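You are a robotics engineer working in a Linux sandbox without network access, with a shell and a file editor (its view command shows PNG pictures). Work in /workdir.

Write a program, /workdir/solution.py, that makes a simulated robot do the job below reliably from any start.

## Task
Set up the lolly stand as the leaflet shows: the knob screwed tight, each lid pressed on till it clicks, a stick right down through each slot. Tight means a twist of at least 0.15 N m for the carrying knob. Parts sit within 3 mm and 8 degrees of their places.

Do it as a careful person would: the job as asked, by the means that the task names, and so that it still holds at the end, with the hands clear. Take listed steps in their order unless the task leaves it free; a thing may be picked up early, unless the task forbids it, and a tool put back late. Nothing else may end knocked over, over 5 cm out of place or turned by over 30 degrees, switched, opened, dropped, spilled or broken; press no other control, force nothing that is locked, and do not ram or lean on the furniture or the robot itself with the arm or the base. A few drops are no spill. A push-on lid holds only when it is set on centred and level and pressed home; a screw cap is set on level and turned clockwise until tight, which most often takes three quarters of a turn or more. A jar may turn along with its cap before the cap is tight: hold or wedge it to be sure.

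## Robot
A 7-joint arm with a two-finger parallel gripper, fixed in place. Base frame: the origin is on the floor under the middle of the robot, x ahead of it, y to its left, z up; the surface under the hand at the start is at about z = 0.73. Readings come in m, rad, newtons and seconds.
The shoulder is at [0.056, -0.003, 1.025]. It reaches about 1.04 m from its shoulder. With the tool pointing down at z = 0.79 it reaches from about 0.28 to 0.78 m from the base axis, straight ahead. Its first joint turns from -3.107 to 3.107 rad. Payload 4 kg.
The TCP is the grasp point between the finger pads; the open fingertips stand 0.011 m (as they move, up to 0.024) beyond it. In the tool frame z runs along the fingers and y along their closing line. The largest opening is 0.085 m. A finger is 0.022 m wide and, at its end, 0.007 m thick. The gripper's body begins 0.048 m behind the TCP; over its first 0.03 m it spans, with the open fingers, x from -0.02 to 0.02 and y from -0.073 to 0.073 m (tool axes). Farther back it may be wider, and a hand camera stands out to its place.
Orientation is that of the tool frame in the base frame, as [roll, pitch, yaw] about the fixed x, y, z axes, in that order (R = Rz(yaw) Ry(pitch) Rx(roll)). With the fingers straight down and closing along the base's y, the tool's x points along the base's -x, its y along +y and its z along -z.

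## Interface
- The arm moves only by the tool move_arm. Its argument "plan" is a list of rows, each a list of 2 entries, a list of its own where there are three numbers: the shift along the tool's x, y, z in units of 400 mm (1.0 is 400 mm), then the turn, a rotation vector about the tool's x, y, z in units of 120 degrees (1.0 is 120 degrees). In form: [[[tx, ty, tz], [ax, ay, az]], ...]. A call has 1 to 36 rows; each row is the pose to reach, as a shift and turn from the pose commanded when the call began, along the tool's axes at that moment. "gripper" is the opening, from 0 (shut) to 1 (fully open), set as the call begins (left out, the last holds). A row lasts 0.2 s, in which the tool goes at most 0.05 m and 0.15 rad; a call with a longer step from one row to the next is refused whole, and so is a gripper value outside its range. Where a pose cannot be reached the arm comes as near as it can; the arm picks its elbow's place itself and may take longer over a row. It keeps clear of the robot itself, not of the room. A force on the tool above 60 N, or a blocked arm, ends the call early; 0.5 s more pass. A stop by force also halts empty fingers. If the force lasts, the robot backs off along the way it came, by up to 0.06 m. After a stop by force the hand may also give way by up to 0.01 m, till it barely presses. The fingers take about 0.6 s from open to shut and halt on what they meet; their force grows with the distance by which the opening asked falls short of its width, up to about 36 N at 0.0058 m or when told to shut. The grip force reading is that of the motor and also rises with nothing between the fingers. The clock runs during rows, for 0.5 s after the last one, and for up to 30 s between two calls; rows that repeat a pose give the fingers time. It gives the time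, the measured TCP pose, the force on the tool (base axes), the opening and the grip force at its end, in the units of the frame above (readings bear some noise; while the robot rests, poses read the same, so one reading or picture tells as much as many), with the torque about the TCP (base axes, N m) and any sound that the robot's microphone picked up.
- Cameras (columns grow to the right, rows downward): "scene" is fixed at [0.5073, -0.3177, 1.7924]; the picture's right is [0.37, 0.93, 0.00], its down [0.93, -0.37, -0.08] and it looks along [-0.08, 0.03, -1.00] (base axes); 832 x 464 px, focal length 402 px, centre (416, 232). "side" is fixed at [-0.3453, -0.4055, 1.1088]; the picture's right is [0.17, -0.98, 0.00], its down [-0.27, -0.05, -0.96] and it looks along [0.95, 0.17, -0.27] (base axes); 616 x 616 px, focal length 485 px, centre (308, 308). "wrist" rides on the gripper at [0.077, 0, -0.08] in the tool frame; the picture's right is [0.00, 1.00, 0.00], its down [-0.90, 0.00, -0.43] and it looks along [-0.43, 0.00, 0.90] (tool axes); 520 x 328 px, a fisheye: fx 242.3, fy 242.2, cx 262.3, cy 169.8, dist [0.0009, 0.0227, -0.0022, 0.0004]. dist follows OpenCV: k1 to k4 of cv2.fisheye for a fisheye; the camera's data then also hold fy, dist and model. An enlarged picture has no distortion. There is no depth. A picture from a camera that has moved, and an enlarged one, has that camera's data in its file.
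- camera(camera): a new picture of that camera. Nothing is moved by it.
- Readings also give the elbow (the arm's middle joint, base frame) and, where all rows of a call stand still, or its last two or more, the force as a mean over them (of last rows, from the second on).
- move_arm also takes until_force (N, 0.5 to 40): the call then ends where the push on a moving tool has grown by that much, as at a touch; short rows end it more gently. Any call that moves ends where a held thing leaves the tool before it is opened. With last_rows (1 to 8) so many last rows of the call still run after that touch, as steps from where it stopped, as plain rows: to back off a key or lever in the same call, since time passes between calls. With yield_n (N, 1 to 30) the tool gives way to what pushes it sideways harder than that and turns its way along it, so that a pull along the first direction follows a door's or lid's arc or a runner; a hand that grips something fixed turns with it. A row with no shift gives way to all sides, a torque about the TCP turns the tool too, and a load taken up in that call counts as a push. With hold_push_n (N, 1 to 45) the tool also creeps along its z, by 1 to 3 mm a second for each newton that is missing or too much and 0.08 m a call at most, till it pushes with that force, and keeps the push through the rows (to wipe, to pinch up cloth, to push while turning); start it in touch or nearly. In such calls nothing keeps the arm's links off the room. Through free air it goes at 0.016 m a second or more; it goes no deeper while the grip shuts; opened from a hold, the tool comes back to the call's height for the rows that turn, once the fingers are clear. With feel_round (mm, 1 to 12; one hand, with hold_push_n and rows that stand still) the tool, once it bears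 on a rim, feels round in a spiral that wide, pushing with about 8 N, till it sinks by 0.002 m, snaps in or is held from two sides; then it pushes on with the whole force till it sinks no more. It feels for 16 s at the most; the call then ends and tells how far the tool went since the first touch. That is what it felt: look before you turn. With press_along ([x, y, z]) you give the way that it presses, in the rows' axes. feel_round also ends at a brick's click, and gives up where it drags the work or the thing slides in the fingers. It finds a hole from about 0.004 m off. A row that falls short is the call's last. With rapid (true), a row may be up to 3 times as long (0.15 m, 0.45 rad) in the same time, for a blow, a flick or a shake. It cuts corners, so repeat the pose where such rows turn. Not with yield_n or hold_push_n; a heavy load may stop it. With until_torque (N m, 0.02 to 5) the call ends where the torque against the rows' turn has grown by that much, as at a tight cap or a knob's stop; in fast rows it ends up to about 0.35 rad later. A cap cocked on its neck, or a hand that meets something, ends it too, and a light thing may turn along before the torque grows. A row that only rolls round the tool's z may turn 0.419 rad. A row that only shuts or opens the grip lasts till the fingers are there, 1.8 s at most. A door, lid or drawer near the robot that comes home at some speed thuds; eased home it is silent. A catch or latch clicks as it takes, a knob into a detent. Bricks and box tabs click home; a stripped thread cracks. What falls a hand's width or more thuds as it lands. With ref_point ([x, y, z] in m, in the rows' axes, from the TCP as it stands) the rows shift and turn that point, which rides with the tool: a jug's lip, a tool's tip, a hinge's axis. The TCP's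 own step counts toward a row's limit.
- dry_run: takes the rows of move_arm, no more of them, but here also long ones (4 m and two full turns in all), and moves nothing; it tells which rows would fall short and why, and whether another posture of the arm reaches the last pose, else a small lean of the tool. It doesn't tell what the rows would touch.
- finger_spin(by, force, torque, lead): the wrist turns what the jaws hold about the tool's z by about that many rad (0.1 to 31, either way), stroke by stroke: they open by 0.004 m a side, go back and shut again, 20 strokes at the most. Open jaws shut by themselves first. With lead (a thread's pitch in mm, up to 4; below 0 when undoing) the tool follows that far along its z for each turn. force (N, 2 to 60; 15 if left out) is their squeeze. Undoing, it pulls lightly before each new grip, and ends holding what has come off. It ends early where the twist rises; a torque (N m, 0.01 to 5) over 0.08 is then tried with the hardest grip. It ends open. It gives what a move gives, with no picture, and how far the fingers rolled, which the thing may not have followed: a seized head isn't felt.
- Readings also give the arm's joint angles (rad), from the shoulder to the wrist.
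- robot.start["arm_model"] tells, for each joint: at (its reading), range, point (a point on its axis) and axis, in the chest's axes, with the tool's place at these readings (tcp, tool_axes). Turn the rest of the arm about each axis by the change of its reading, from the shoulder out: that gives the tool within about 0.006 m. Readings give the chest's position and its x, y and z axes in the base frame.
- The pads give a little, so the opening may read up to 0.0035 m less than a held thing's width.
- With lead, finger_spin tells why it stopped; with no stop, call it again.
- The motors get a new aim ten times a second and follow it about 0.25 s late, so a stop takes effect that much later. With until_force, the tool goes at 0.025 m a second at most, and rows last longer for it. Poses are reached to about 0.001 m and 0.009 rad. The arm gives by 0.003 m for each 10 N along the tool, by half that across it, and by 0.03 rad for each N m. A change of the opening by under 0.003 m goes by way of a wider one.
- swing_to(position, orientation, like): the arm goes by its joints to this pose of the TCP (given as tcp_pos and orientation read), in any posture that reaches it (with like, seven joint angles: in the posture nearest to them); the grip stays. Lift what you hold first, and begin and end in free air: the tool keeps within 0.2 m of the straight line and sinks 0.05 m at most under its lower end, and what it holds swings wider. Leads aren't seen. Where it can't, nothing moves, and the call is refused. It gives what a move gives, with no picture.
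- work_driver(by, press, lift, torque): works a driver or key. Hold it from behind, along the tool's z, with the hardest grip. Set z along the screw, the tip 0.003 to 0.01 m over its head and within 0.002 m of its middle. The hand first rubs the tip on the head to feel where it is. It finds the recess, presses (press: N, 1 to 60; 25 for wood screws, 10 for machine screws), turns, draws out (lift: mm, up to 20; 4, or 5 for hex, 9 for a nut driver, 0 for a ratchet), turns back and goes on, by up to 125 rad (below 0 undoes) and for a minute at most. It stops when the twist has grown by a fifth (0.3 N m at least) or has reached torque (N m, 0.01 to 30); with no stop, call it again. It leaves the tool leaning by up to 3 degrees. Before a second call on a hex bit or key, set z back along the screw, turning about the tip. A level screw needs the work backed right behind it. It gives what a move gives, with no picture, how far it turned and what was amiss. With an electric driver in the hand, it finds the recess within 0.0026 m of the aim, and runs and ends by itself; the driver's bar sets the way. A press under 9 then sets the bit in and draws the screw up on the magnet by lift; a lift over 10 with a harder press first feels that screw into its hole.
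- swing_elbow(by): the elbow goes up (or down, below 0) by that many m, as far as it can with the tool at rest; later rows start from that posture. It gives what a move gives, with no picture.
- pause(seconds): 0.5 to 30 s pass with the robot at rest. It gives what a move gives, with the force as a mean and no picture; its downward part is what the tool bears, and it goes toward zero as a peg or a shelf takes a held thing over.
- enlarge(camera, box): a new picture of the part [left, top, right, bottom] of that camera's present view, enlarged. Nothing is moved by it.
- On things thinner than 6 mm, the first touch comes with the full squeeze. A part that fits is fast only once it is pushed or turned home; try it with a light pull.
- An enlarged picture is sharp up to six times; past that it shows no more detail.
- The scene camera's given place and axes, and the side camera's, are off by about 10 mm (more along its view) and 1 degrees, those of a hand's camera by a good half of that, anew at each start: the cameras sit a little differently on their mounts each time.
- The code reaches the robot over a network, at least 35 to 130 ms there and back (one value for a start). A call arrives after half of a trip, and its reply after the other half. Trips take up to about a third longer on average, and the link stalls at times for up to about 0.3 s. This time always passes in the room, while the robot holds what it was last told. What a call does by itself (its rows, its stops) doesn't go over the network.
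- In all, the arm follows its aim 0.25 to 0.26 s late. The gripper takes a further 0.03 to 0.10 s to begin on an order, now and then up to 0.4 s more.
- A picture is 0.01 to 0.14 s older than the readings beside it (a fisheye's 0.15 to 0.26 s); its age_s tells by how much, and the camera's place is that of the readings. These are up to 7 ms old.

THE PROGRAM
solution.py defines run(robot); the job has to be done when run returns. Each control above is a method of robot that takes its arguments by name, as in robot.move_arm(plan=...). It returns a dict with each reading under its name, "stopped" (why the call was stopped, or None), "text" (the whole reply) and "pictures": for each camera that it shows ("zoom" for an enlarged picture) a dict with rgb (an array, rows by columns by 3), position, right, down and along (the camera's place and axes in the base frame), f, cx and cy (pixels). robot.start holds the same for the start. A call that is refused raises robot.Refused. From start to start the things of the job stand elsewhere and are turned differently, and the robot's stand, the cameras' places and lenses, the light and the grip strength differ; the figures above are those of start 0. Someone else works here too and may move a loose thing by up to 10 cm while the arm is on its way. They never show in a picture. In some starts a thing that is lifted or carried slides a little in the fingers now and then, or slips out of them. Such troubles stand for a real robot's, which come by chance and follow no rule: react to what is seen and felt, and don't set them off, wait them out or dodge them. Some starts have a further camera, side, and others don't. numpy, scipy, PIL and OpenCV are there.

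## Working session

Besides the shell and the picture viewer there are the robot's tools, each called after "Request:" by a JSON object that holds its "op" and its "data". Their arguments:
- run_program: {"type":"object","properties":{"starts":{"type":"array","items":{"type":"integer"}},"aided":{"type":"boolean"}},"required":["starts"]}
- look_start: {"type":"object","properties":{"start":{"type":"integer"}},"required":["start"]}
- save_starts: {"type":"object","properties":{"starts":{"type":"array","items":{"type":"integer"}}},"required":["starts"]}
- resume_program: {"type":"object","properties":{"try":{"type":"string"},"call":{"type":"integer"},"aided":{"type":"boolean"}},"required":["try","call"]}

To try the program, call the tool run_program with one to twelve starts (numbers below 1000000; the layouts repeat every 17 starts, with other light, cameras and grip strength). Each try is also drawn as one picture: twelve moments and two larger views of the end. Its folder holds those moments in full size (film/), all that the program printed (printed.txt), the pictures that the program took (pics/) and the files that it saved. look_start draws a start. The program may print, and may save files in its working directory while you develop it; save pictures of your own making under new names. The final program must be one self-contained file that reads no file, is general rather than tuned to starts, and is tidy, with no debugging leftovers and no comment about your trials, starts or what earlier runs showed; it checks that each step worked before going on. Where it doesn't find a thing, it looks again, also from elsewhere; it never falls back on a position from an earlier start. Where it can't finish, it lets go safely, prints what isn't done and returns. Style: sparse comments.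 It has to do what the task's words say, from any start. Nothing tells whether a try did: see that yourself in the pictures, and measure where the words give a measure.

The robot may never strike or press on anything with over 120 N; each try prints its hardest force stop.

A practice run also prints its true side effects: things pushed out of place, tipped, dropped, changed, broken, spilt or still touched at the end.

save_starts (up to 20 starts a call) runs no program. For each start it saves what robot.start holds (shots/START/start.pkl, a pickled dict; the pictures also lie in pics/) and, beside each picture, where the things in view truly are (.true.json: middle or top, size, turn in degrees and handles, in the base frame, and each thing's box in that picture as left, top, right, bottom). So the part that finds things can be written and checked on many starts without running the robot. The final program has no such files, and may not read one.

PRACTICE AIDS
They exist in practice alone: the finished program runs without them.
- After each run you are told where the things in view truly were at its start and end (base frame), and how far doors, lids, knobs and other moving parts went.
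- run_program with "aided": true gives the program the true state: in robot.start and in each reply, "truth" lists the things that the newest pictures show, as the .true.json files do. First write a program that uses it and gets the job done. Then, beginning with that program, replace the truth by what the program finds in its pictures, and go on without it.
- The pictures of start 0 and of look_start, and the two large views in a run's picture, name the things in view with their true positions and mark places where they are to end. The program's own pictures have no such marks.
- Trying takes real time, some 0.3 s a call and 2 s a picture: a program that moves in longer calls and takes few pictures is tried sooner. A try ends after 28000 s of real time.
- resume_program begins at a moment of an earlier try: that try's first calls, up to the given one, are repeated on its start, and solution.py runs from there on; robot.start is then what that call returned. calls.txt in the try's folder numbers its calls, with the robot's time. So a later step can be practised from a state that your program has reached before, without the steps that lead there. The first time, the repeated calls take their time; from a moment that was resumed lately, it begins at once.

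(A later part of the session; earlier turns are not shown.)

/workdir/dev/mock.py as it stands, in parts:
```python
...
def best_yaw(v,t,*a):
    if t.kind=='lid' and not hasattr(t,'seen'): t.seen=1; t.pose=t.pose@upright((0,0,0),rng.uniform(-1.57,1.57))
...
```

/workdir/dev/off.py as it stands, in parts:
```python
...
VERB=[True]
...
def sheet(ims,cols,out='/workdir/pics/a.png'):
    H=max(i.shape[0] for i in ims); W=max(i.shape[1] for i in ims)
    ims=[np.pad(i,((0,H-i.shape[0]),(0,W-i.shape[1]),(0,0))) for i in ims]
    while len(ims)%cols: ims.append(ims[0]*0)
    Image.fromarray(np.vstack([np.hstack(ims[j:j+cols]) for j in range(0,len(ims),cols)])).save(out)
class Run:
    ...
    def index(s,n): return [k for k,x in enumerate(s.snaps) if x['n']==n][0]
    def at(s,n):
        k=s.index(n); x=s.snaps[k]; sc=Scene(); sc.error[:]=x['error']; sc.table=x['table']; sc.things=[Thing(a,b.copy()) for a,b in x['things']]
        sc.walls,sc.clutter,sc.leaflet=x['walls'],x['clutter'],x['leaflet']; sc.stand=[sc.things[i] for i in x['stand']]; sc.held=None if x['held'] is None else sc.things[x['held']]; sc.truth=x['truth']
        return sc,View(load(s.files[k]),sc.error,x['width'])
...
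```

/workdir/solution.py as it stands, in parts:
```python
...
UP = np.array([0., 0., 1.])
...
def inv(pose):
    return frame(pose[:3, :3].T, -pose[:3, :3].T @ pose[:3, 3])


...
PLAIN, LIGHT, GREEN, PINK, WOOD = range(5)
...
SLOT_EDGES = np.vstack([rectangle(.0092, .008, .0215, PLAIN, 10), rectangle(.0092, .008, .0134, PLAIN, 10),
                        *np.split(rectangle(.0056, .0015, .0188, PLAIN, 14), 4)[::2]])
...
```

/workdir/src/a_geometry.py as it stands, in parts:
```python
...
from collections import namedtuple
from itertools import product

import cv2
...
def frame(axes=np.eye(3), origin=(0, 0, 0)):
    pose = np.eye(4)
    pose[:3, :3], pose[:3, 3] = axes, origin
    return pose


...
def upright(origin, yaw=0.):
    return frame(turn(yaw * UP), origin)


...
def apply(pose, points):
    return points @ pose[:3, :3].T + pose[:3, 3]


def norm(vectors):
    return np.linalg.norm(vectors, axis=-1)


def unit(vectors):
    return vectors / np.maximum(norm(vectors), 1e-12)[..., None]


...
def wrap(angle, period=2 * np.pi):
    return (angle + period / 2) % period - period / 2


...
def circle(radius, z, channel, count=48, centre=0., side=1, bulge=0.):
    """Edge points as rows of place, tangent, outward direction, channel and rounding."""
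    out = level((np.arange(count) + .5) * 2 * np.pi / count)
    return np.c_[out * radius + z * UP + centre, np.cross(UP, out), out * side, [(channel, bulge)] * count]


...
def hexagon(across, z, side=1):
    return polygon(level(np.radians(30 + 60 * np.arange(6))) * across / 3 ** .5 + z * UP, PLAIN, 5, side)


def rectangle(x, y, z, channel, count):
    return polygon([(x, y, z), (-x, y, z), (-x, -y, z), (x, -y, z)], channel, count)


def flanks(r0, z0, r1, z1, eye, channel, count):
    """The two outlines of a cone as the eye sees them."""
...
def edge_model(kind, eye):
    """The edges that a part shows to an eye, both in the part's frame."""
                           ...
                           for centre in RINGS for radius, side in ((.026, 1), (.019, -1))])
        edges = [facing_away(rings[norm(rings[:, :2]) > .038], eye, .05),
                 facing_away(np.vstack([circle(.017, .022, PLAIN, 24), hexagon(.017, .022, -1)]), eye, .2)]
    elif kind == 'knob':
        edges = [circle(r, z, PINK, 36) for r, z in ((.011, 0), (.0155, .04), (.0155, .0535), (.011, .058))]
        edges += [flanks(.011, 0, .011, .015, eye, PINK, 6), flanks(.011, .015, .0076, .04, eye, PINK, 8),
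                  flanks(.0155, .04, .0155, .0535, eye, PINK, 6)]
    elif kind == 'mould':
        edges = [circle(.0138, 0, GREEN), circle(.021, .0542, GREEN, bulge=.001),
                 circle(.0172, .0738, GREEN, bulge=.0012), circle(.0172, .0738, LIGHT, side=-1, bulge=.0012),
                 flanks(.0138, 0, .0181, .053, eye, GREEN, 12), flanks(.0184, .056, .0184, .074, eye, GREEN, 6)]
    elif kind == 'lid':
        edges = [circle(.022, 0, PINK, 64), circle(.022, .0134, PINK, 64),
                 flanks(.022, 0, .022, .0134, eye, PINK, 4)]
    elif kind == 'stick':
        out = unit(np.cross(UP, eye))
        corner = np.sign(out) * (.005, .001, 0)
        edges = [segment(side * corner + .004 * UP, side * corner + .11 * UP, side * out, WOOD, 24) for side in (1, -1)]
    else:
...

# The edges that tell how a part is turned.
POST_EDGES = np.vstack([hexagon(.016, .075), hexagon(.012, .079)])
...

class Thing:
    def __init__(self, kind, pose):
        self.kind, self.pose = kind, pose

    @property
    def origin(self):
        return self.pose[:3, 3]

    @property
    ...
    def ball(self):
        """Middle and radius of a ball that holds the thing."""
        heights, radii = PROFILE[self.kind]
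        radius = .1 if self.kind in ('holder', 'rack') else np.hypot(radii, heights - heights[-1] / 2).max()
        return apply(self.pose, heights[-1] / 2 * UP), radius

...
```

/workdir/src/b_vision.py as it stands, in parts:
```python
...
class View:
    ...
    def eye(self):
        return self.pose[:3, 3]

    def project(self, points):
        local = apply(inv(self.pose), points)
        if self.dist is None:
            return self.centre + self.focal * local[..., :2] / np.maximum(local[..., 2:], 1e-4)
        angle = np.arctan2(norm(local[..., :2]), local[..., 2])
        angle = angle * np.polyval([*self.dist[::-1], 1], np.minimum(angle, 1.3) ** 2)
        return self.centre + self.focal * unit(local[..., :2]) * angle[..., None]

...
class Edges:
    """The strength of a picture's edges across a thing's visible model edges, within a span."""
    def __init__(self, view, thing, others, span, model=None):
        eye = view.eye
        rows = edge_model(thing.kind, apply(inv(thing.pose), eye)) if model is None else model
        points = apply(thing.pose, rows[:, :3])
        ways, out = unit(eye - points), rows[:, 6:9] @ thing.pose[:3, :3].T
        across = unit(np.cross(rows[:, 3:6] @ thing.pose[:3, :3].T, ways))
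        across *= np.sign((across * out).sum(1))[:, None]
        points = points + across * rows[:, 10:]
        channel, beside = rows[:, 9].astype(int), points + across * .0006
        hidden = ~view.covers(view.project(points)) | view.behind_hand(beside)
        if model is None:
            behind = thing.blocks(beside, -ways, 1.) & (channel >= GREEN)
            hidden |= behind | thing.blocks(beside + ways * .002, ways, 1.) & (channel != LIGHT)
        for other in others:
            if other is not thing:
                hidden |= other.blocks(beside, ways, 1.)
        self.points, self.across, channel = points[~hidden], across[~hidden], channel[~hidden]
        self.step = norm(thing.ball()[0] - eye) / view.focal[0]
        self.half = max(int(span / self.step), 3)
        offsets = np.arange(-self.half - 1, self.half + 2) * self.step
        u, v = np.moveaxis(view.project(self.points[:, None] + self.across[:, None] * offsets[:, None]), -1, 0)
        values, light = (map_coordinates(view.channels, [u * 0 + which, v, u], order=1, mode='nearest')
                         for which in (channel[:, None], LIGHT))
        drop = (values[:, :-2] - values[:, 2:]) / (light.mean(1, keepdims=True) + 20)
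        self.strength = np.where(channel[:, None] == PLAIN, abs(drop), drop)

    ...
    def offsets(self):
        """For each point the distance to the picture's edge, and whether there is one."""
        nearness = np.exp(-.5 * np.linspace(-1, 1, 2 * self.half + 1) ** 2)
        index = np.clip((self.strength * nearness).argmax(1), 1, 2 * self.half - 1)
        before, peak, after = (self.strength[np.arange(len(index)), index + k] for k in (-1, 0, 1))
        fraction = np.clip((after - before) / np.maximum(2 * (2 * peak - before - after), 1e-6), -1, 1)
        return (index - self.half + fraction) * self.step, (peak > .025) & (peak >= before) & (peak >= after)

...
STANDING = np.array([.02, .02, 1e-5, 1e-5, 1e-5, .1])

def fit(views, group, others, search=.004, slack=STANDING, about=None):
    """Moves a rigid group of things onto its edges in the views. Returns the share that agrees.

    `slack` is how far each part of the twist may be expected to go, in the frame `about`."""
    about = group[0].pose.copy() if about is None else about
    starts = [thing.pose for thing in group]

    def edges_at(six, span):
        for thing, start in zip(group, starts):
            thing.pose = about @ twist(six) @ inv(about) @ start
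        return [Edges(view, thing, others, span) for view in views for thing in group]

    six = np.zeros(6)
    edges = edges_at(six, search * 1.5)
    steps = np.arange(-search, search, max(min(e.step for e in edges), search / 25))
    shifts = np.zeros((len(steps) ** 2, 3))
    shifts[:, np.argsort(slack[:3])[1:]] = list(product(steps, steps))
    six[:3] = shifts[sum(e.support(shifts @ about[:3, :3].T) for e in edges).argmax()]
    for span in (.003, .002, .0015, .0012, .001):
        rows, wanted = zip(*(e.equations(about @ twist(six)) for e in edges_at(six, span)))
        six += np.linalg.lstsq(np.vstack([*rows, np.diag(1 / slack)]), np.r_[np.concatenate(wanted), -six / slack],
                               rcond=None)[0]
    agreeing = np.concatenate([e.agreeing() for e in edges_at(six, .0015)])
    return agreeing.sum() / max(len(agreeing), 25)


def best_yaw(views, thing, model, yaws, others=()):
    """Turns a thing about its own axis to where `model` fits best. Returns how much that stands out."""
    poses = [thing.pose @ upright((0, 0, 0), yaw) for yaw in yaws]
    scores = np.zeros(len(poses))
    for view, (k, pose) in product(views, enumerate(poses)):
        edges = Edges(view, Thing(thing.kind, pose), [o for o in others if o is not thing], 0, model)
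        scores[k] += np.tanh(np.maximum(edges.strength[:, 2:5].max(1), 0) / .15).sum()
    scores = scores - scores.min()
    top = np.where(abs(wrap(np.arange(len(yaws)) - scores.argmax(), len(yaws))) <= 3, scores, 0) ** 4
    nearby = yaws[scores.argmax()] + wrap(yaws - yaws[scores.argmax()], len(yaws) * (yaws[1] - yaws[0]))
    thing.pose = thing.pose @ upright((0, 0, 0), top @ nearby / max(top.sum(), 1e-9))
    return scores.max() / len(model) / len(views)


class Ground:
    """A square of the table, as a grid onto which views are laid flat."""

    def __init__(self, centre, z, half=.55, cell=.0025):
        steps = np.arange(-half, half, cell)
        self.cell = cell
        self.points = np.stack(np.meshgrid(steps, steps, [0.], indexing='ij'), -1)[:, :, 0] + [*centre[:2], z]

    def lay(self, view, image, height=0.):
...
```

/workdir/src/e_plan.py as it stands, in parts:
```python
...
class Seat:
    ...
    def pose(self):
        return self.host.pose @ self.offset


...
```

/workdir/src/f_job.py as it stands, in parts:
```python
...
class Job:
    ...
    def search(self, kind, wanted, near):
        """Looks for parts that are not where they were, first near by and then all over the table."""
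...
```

View /workdir/pics/a.png

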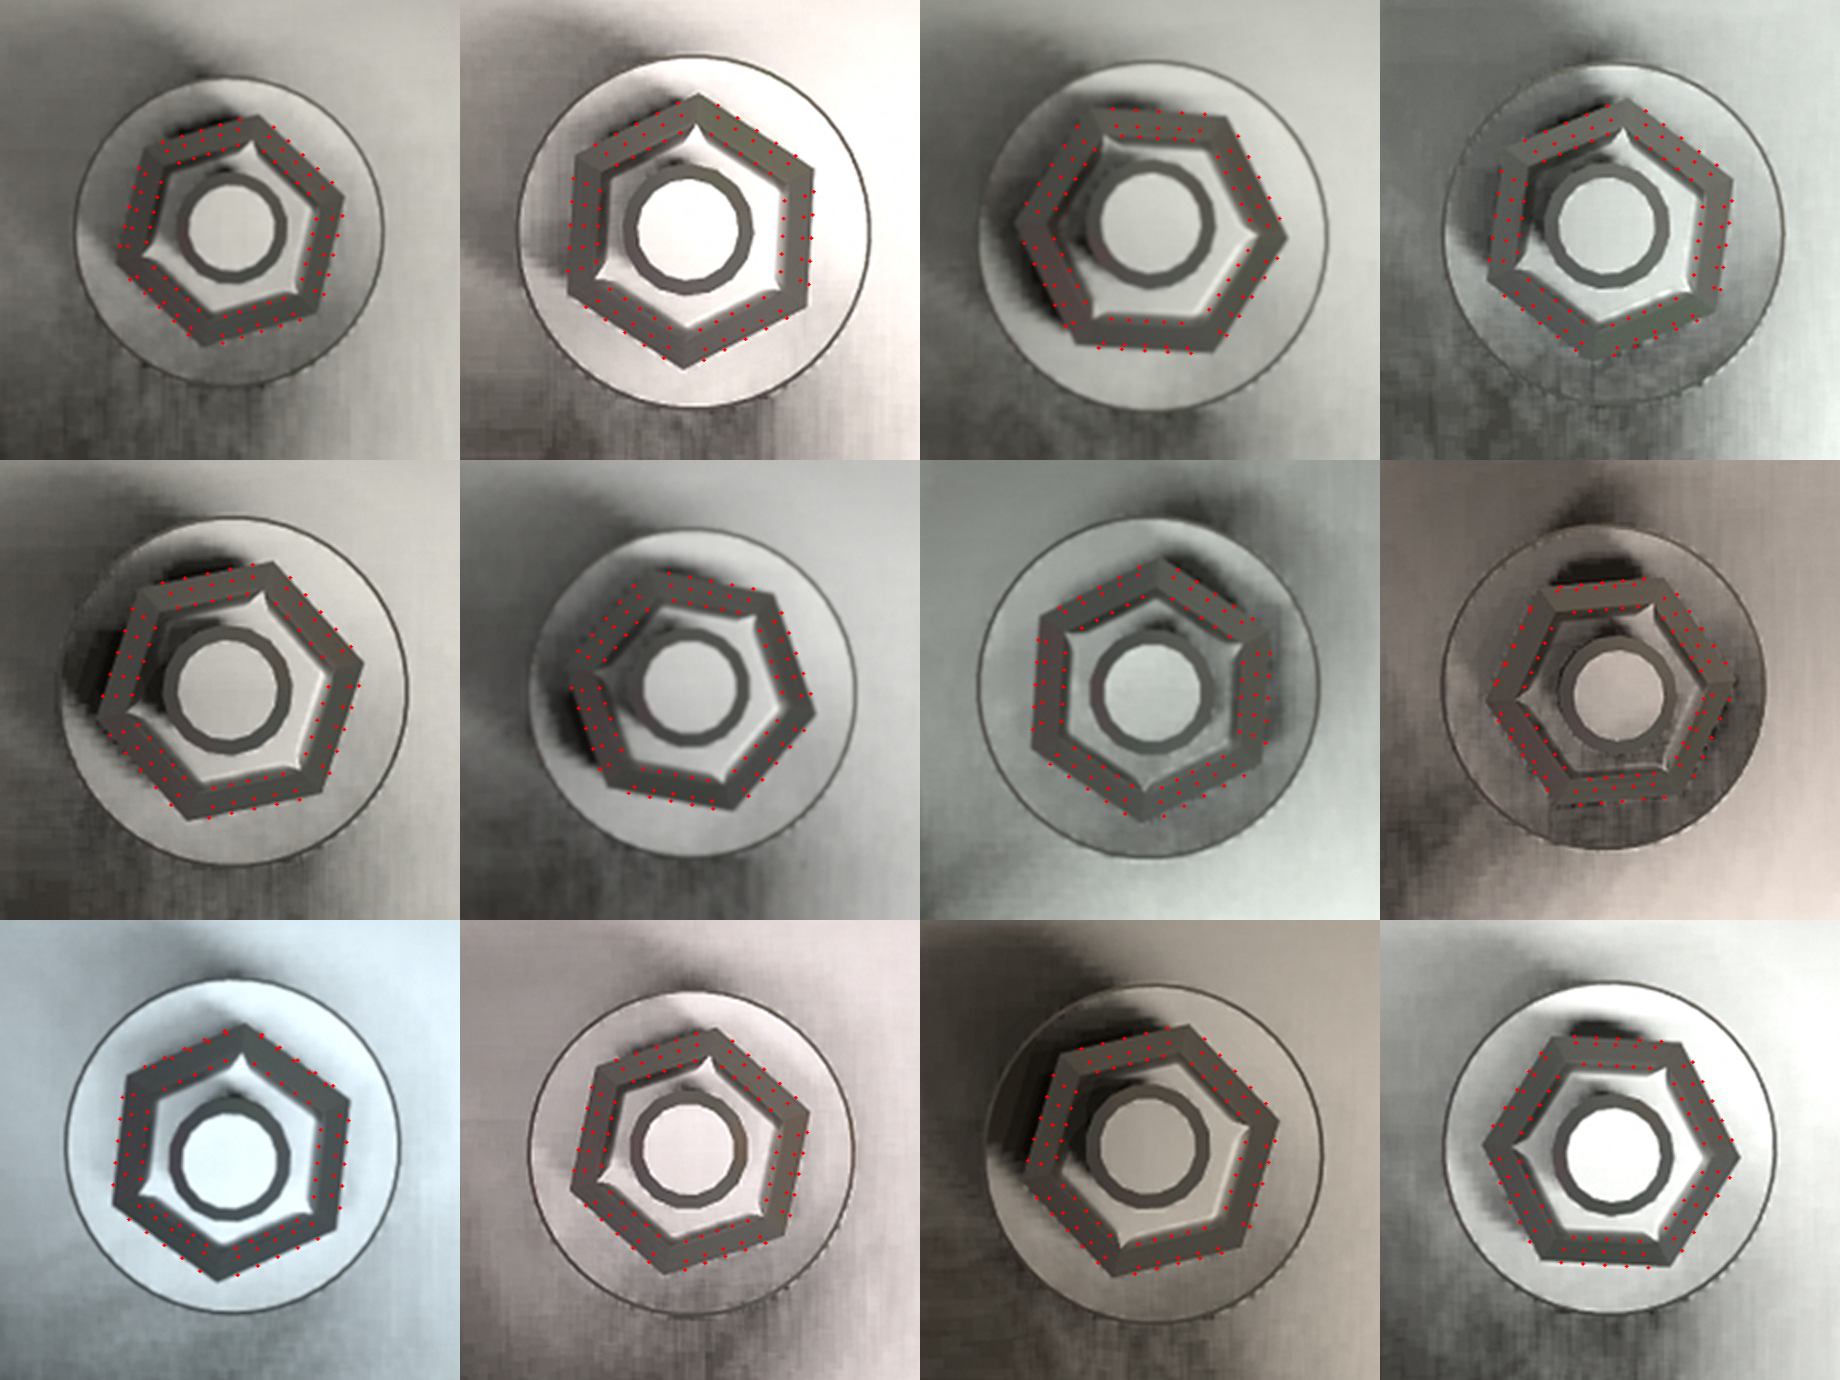

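```bash
cd /workdir && cat > dev/t16.py <<'E'
exec(open('dev/off.py').read())
VERB[0]=False
from collections import defaultdict
def lines(R,pat): return [int(l.split()[0]) for l in open(R.d+'/debug.txt') if re.search(pat,l)]
acc=defaultdict(list)
def add(tag,v,t,model,span=.0015):
    e=Edges(v,t,[],span,model); 
    if len(e.points)==0: return
    o,f=e.offsets(); eye=unit(v.eye-e.points); 
    loc=apply(inv(t.pose),e.points); facing=(unit(loc*[1,1,0])@t.pose[:3,:3].T*unit(eye*[1,1,0])).sum(1)
    for nm,m in (('front',facing>.6),('side',abs(facing)<.4),('back',facing<-.6)):
        if (m&f).sum()>2: acc[tag,nm].append(np.median(o[m&f])*1e3)
for s in range(34,46):
    R=Run(f'014_start{s}'); n=lines(R,' post ')[0]; sc,v=R.at(n); b=sc.stand[0]
    fit([v],[b],[],.003); ty=[t for t in sc.truth if 'base' in t['name']][0]['yaw']; b.pose=upright(b.origin,np.radians(ty))
    add('hex outer',v,b,hexagon(.016,.075),.0008); add('hex inner',v,b,hexagon(.012,.079),.0008); add('shoulder',v,b,circle(.0127,.0565,PLAIN,36)); add('tip',v,b,circle(.003,.0935,PLAIN,24),.0005)
    for tag,pat in (('held','in hand mould'),('loc','located mould')):
      for n in lines(R,pat)[:6]:
        sc,v=R.at(n); p=sc.held or min([t for t in sc.things if t.kind=='mould'],key=lambda t:norm(t.origin[:2]-v.tool[:2,3]))
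        if tag=='loc': fit([v],[p],[],.004)
        for nm,m in (('foot',circle(.0138,0,GREEN)),('collar',circle(.021,.0542,GREEN,bulge=.001)),('rim',circle(.0172,.0738,GREEN,bulge=.0012)),('mouth',circle(.0172,.0738,LIGHT,side=-1,bulge=.0012)),('flank',flanks(.0138,0,.0181,.053,apply(inv(p.pose),v.eye),GREEN,12))): add(f'mould {tag} {nm}',v,p,m)
    for n in lines(R,'in hand lid')[:5]:
        sc,v=R.at(n); p=sc.held
        add('lid foot',v,p,circle(.022,0,PINK,64)); add('lid top',v,p,circle(.022,.0134,PINK,64))
for k in sorted(acc): print(k,len(acc[k]),'%.2f +- %.2f'%(np.median(acc[k]),np.std(acc[k])))
E
python dev/t16.py
```

```text
('hex inner', 'back') 12 -0.50 +- 0.07
('hex inner', 'side') 2 -0.41 +- 0.09
('hex outer', 'back') 12 -0.03 +- 0.03
('lid foot', 'back') 24 -0.31 +- 0.49
('lid foot', 'front') 49 -0.01 +- 0.08
('lid foot', 'side') 50 -0.01 +- 0.18
('lid top', 'back') 50 0.07 +- 0.13
('lid top', 'front') 47 0.05 +- 0.45
('lid top', 'side') 50 0.07 +- 0.17
('mould held collar', 'back') 21 0.49 +- 0.37
('mould held collar', 'front') 65 0.57 +- 0.37
('mould held collar', 'side') 47 0.30 +- 0.20
('mould held flank', 'side') 61 0.13 +- 0.15
('mould held foot', 'back') 43 -0.18 +- 0.38
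('mould held foot', 'front') 61 -0.38 +- 0.25
('mould held foot', 'side') 67 0.23 +- 0.17
('mould held mouth', 'back') 71 -0.48 +- 0.26
('mould held mouth', 'front') 70 0.03 +- 0.19
('mould held mouth', 'side') 70 0.16 +- 0.27
('mould held rim', 'back') 66 -0.52 +- 0.25
('mould held rim', 'front') 41 0.09 +- 0.35
('mould held rim', 'side') 53 -0.07 +- 0.25
('mould loc collar', 'back') 30 0.26 +- 0.49
('mould loc collar', 'front') 64 0.39 +- 0.32
('mould loc collar', 'side') 66 0.01 +- 0.07
('mould loc flank', 'front') 2 -0.01 +- 0.01
('mould loc flank', 'side') 58 0.21 +- 0.09
('mould loc foot', 'back') 27 -0.20 +- 0.37
('mould loc foot', 'front') 60 -0.20 +- 0.12
('mould loc foot', 'side') 59 0.24 +- 0.10
('mould loc mouth', 'back') 66 -0.36 +- 0.20
('mould loc mouth', 'front') 66 0.06 +- 0.09
('mould loc mouth', 'side') 66 0.07 +- 0.17
('mould loc rim', 'back') 68 -0.45 +- 0.15
('mould loc rim', 'front') 40 0.13 +- 0.15
('mould loc rim', 'side') 66 -0.04 +- 0.10
('shoulder', 'back') 12 -0.03 +- 0.07
('tip', 'back') 12 -0.03 +- 0.05
('tip', 'front') 2 0.08 +- 0.06
('tip', 'side') 7 0.00 +- 0.06
```

```bash
cd /workdir && cat > dev/t17.py <<'E'
exec(open('dev/off.py').read())
VERB[0]=False
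def lines(R,pat): return [int(l.split()[0]) for l in open(R.d+'/debug.txt') if re.search(pat,l)]
ims=[]
for s,ns in ((38,(201,204,206)),(42,(217,220,222)),(43,(170,173,187,190)),(44,(201,204))):
  R=Run(f'014_start{s}')
  for n in ns:
    n=min((x['n'] for x in R.snaps),key=lambda k:abs(k-n))
    sc,v=R.at(n); b=sc.held or min([t for t in sc.things if t.kind=='lid'],key=lambda t:norm(t.origin[:2]-v.tool[:2,3]))
    fit([v],[b],[],.003,np.array([.004,.002,.004,1e-3,.03,1e-3]) if sc.held else STANDING,v.tool if sc.held else None)
    best_yaw([v],b,SLOT_EDGES,np.radians(np.arange(-90,90,2)))
    k=3 if sc.held else 2
    im=cv2.resize(v.raw,None,fx=k,fy=k,interpolation=cv2.INTER_CUBIC); im=np.clip(im*1.4,0,255).astype(np.uint8)
    for p in v.project(apply(b.pose,SLOT_EDGES[:,:3])): cv2.circle(im,tuple((((p+.5)*k-.5)*16).astype(int)),20,(0,255,255),-1,cv2.LINE_AA,4)
    u,w=(v.project(b.origin+.018*UP)*k).astype(int); ims.append(im[max(w-230,0):w+230,max(u-230,0):u+230])
sheet(ims,4)
E
python dev/t17.py
```

```text
(no output)
```

View /workdir/pics/a.png

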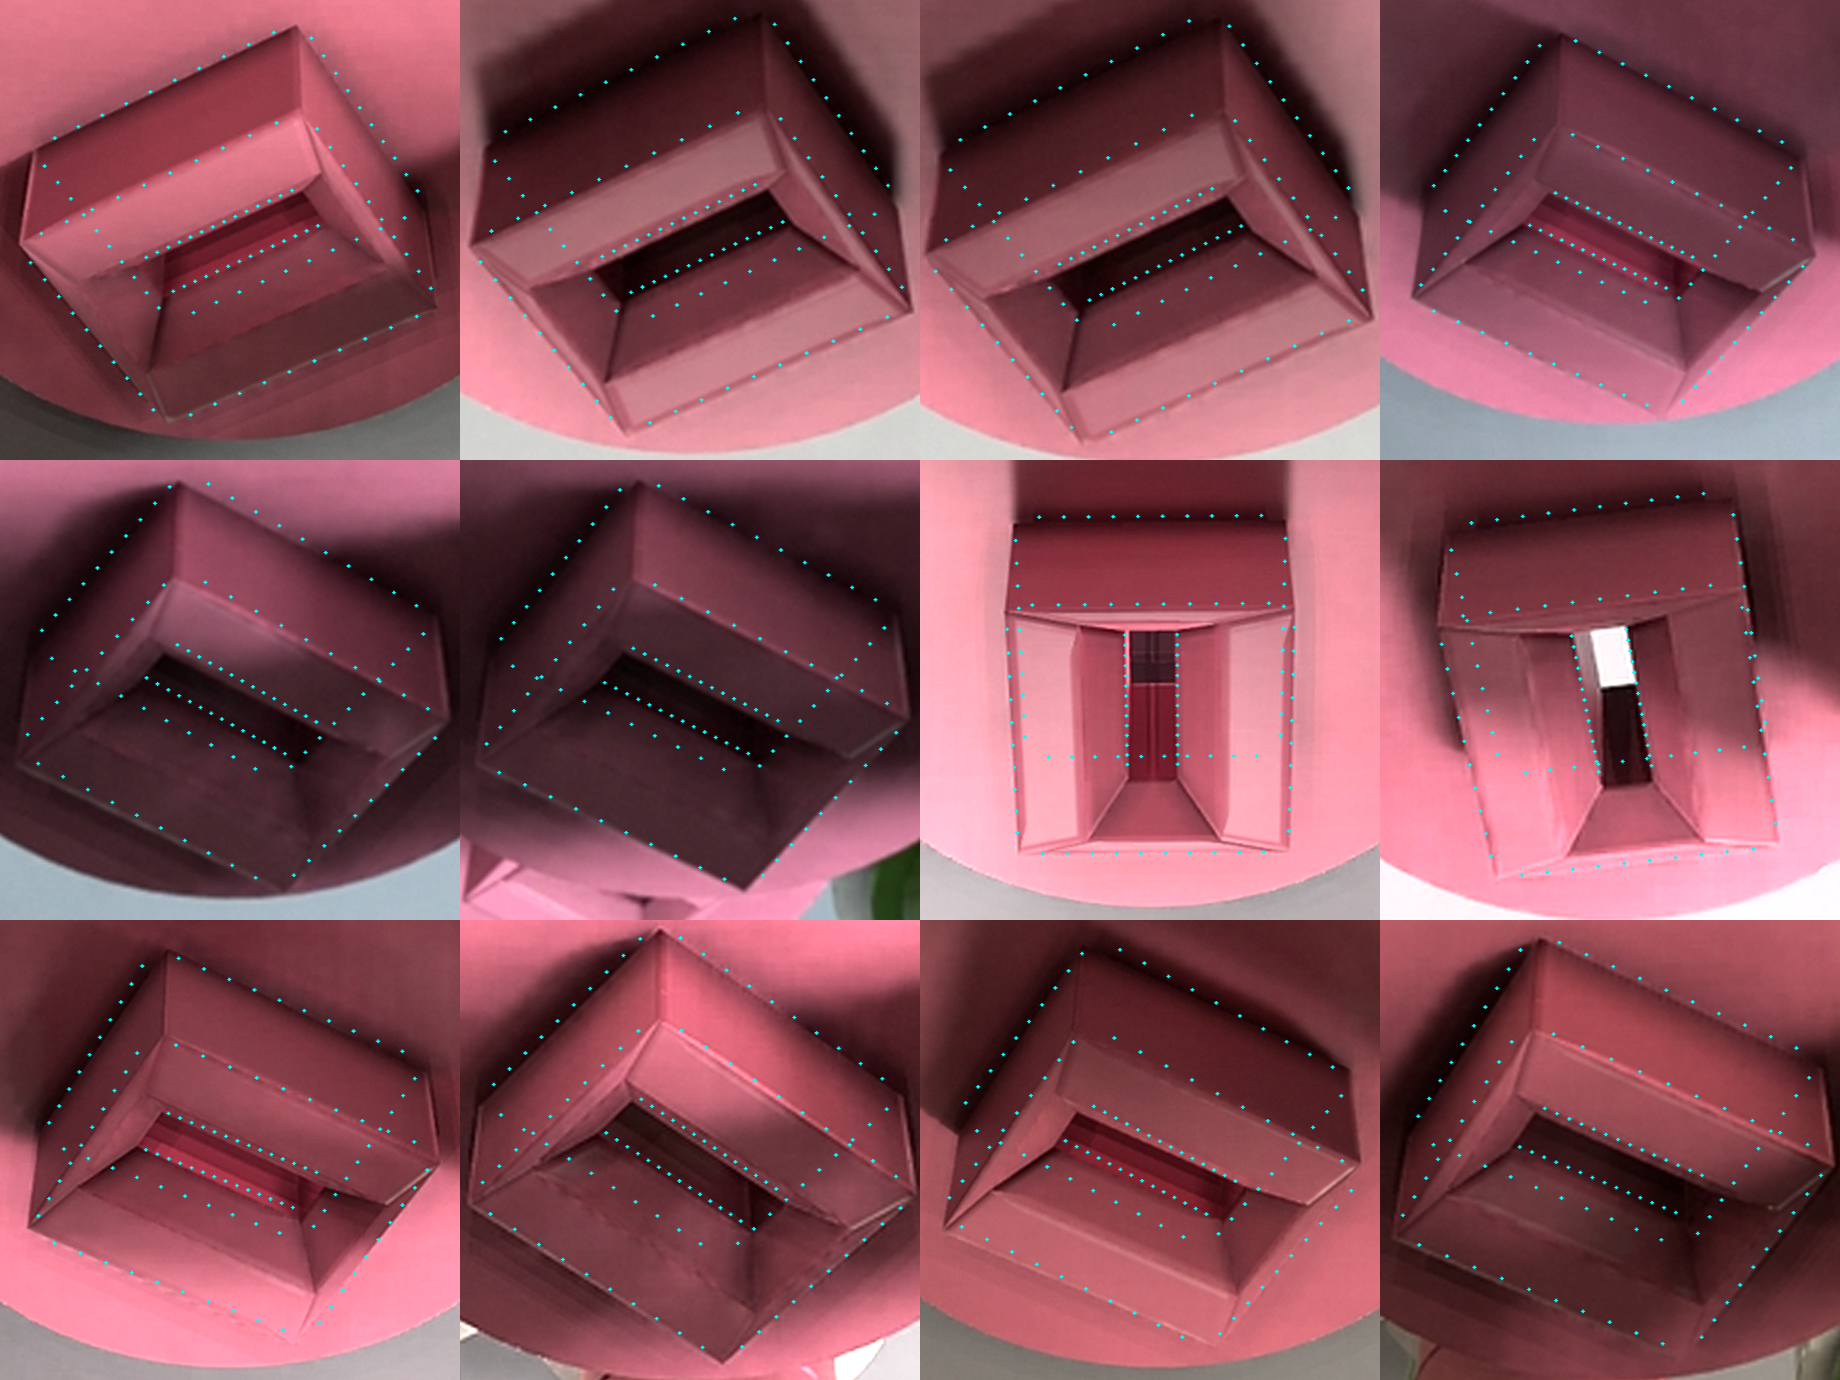

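```bash
cd /workdir && python - <<'E'
p='/workdir/src/a_geometry.py'; s=open(p).read()
s=s.replace('''        edges = [circle(.0138, 0, GREEN), circle(.021, .0542, GREEN, bulge=.001),
                 circle(.0172, .0738, GREEN, bulge=.0012), circle(.0172, .0738, LIGHT, side=-1, bulge=.0012),
                 flanks(.0138, 0, .0181, .053, eye, GREEN, 12), flanks(.0184, .056, .0184, .074, eye, GREEN, 6)]''',
'''        edges = [circle(.0132, .0012, GREEN, bulge=.0009), circle(.0212, .0538, GREEN, bulge=.001),
                 circle(.0175, .0738, GREEN, bulge=.0009), circle(.0169, .074, LIGHT, side=-1, bulge=.0009),
                 flanks(.014, 0, .0183, .053, eye, GREEN, 12), flanks(.0184, .056, .0184, .074, eye, GREEN, 6)]''')
a=s.index("# The edges that tell how a part is turned."); b=s.index("class Thing:")
s=s[:a]+'''def post_edges(_):
    return np.vstack([hexagon(.016, .075), hexagon(.011, .079)])


def slot_edges(eye):
    foot = rectangle(.009, .0078, .0134, PLAIN, 12)
    slot = np.vstack(np.split(rectangle(.0056, .0015, .018, PLAIN, 12), 4)[::2])
    return np.vstack([rectangle(.009, .0078, .0215, PLAIN, 12), foot[((eye - foot[:, :3]) * foot[:, 6:9]).sum(1) > 0],
                      slot[((eye - slot[:, :3]) * slot[:, 6:9]).sum(1) < .8 * eye[2]]])


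'''+s[b:]
open(p,'w').write(s)
p='/workdir/src/b_vision.py'; s=open(p).read()
s=s.replace('''        rows = edge_model(thing.kind, apply(inv(thing.pose), eye)) if model is None else model
''','''        rows = (model or partial(edge_model, thing.kind))(apply(inv(thing.pose), eye))
''')
s=s.replace("def fit(views, group, others, search=.004, slack=STANDING, about=None):","def fit(views, group, others, search=.004, slack=STANDING, about=None, model=None):")
s=s.replace("about = group[0].pose.copy() if about is None else about","about = frame(origin=group[0].ball()[0]) if about is None else about")
s=s.replace("return [Edges(view, thing, others, span) for view","return [Edges(view, thing, others, span, model) for view")
s=s.replace('''    for span in (.003, .002, .0015, .0012, .001):
        rows, wanted''','''    for span in np.minimum((.003, .002, .0015, .0012, .001), search):
        rows, wanted''')
a=s.index("def best_yaw("); b=s.index("class Ground:")
s=s[:a]+'''def fit_yaw(view, thing, model, period):
    """Turns a thing about its own axis to where the edges of `model` fit best."""
    def support(pose):
        steps = np.linspace(-.0008, .0008, 7)
        edges = Edges(view, Thing(thing.kind, pose), [], .0015, model)
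        return edges.support(np.array(list(product(steps, steps, [0]))) @ pose[:3, :3].T).max() / max(len(edges.points), 1)

    poses = [thing.pose @ upright((0, 0, 0), yaw) for yaw in np.arange(-period / 2, period / 2, .04)]
    copy = Thing(thing.kind, max(poses, key=support))
    fit([view], [copy], [], .001, STANDING, copy.pose, model)
    thing.pose = frame(copy.pose[:3, :3], thing.origin)


'''+s[b:]
open(p,'w').write(s)
p='/workdir/src/a_geometry.py'; s=open(p).read()
s=s.replace("from itertools import product\n","from functools import partial\nfrom itertools import product\n")
open(p,'w').write(s)
E
cat > dev/t18.py <<'E'
exec(open('dev/off.py').read())
VERB[0]=False
from collections import defaultdict
def lines(R,pat): return [int(l.split()[0]) for l in open(R.d+'/debug.txt') if re.search(pat,l)]
hexe=[];lide=defaultdict(list)
for s in range(34,46):
    R=Run(f'014_start{s}'); n=lines(R,' post ')[0]; sc,v=R.at(n); b=sc.stand[0]
    fit([v],[b],[],.003); ty=[t for t in sc.truth if 'base' in t['name']][0]['yaw']
    fit_yaw(v,b,post_edges,np.pi/3); hexe.append(wrap(np.degrees(b.yaw)-ty,60))
    for tag in ('located lid','in hand lid','seated lid'):
      for n in lines(R,tag):
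        sc,v=R.at(n); T=[t for t in sc.truth if 'lid' in t['name']]
        b=sc.held or min([t for t in sc.things if t.kind=='lid'],key=lambda t:norm(t.origin[:2]-v.tool[:2,3]))
        if not T or norm(b.origin[:2]-T[0]['centre'][:2])>.02: continue
        fit([v],[b],[],.004,np.array([.004,.002,.004,1e-3,.03,1e-3]) if sc.held else STANDING,v.tool if sc.held else None)
        fit_yaw(v,b,slot_edges,np.pi); lide[tag].append(wrap(np.degrees(b.yaw)-T[0]['yaw'],180))
print(np.round(hexe,1))
for k in lide: print(k,np.round(lide[k],1))
E
time python dev/t18.py; python dev/t16.py | grep xxxx
```

```text
[-0.5  0.2 -0.   0.2  0.6 -0.2 -0.3  0.4 -0.4 -0.  -0.2  0.7]
located lid [-0.2 -0.9  0.4  0.6  0.   0.2  0.2  2.   0.9  1.4  0.3  0.4  0.  -0.4 -0.2 -0.9 -0.4 -0.4 -1.1 -0.2  0.4 -0.1  0.3  0.   0.5 -0.1 -0.1  0.1]
in hand lid [-0.5 -0.3  0.6  0.5 -0.  -0.6 -0.1  0.1 -0.4 -0.4  0.   0.1]
seated lid [-0.5 -0.8  0.   1.1  0.1 -1.1 -0.3  0.1 -0.6  1. ]
real	0m21.277s
user	0m24.479s
sys	0m0.401s
Traceback (most recent call last):
  File "/workdir/dev/t16.py", line 16, in <module>
    add('hex outer',v,b,hexagon(.016,.075),.0008); add('hex inner',v,b,hexagon(.012,.079),.0008); add('shoulder',v,b,circle(.0127,.0565,PLAIN,36)); add('tip',v,b,circle(.003,.0935,PLAIN,24),.0005)
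    ~~~^^^^^^^^^^^^^^^^^^^^^^^^^^^^^^^^^^^^^^^^^^
  File "/workdir/dev/t16.py", line 7, in add
    e=Edges(v,t,[],span,model);
  File "/workdir/src/b_vision.py", line 76, in __init__
    rows = (model or partial(edge_model, thing.kind))(apply(inv(thing.pose), eye))
            ^^^^^^^^^^^^^^^^^^^^^^^^^^^^^^^^^^^^^^^^
ValueError: The truth value of an array with more than one element is ambiguous. Use a.any() or a.all()
```

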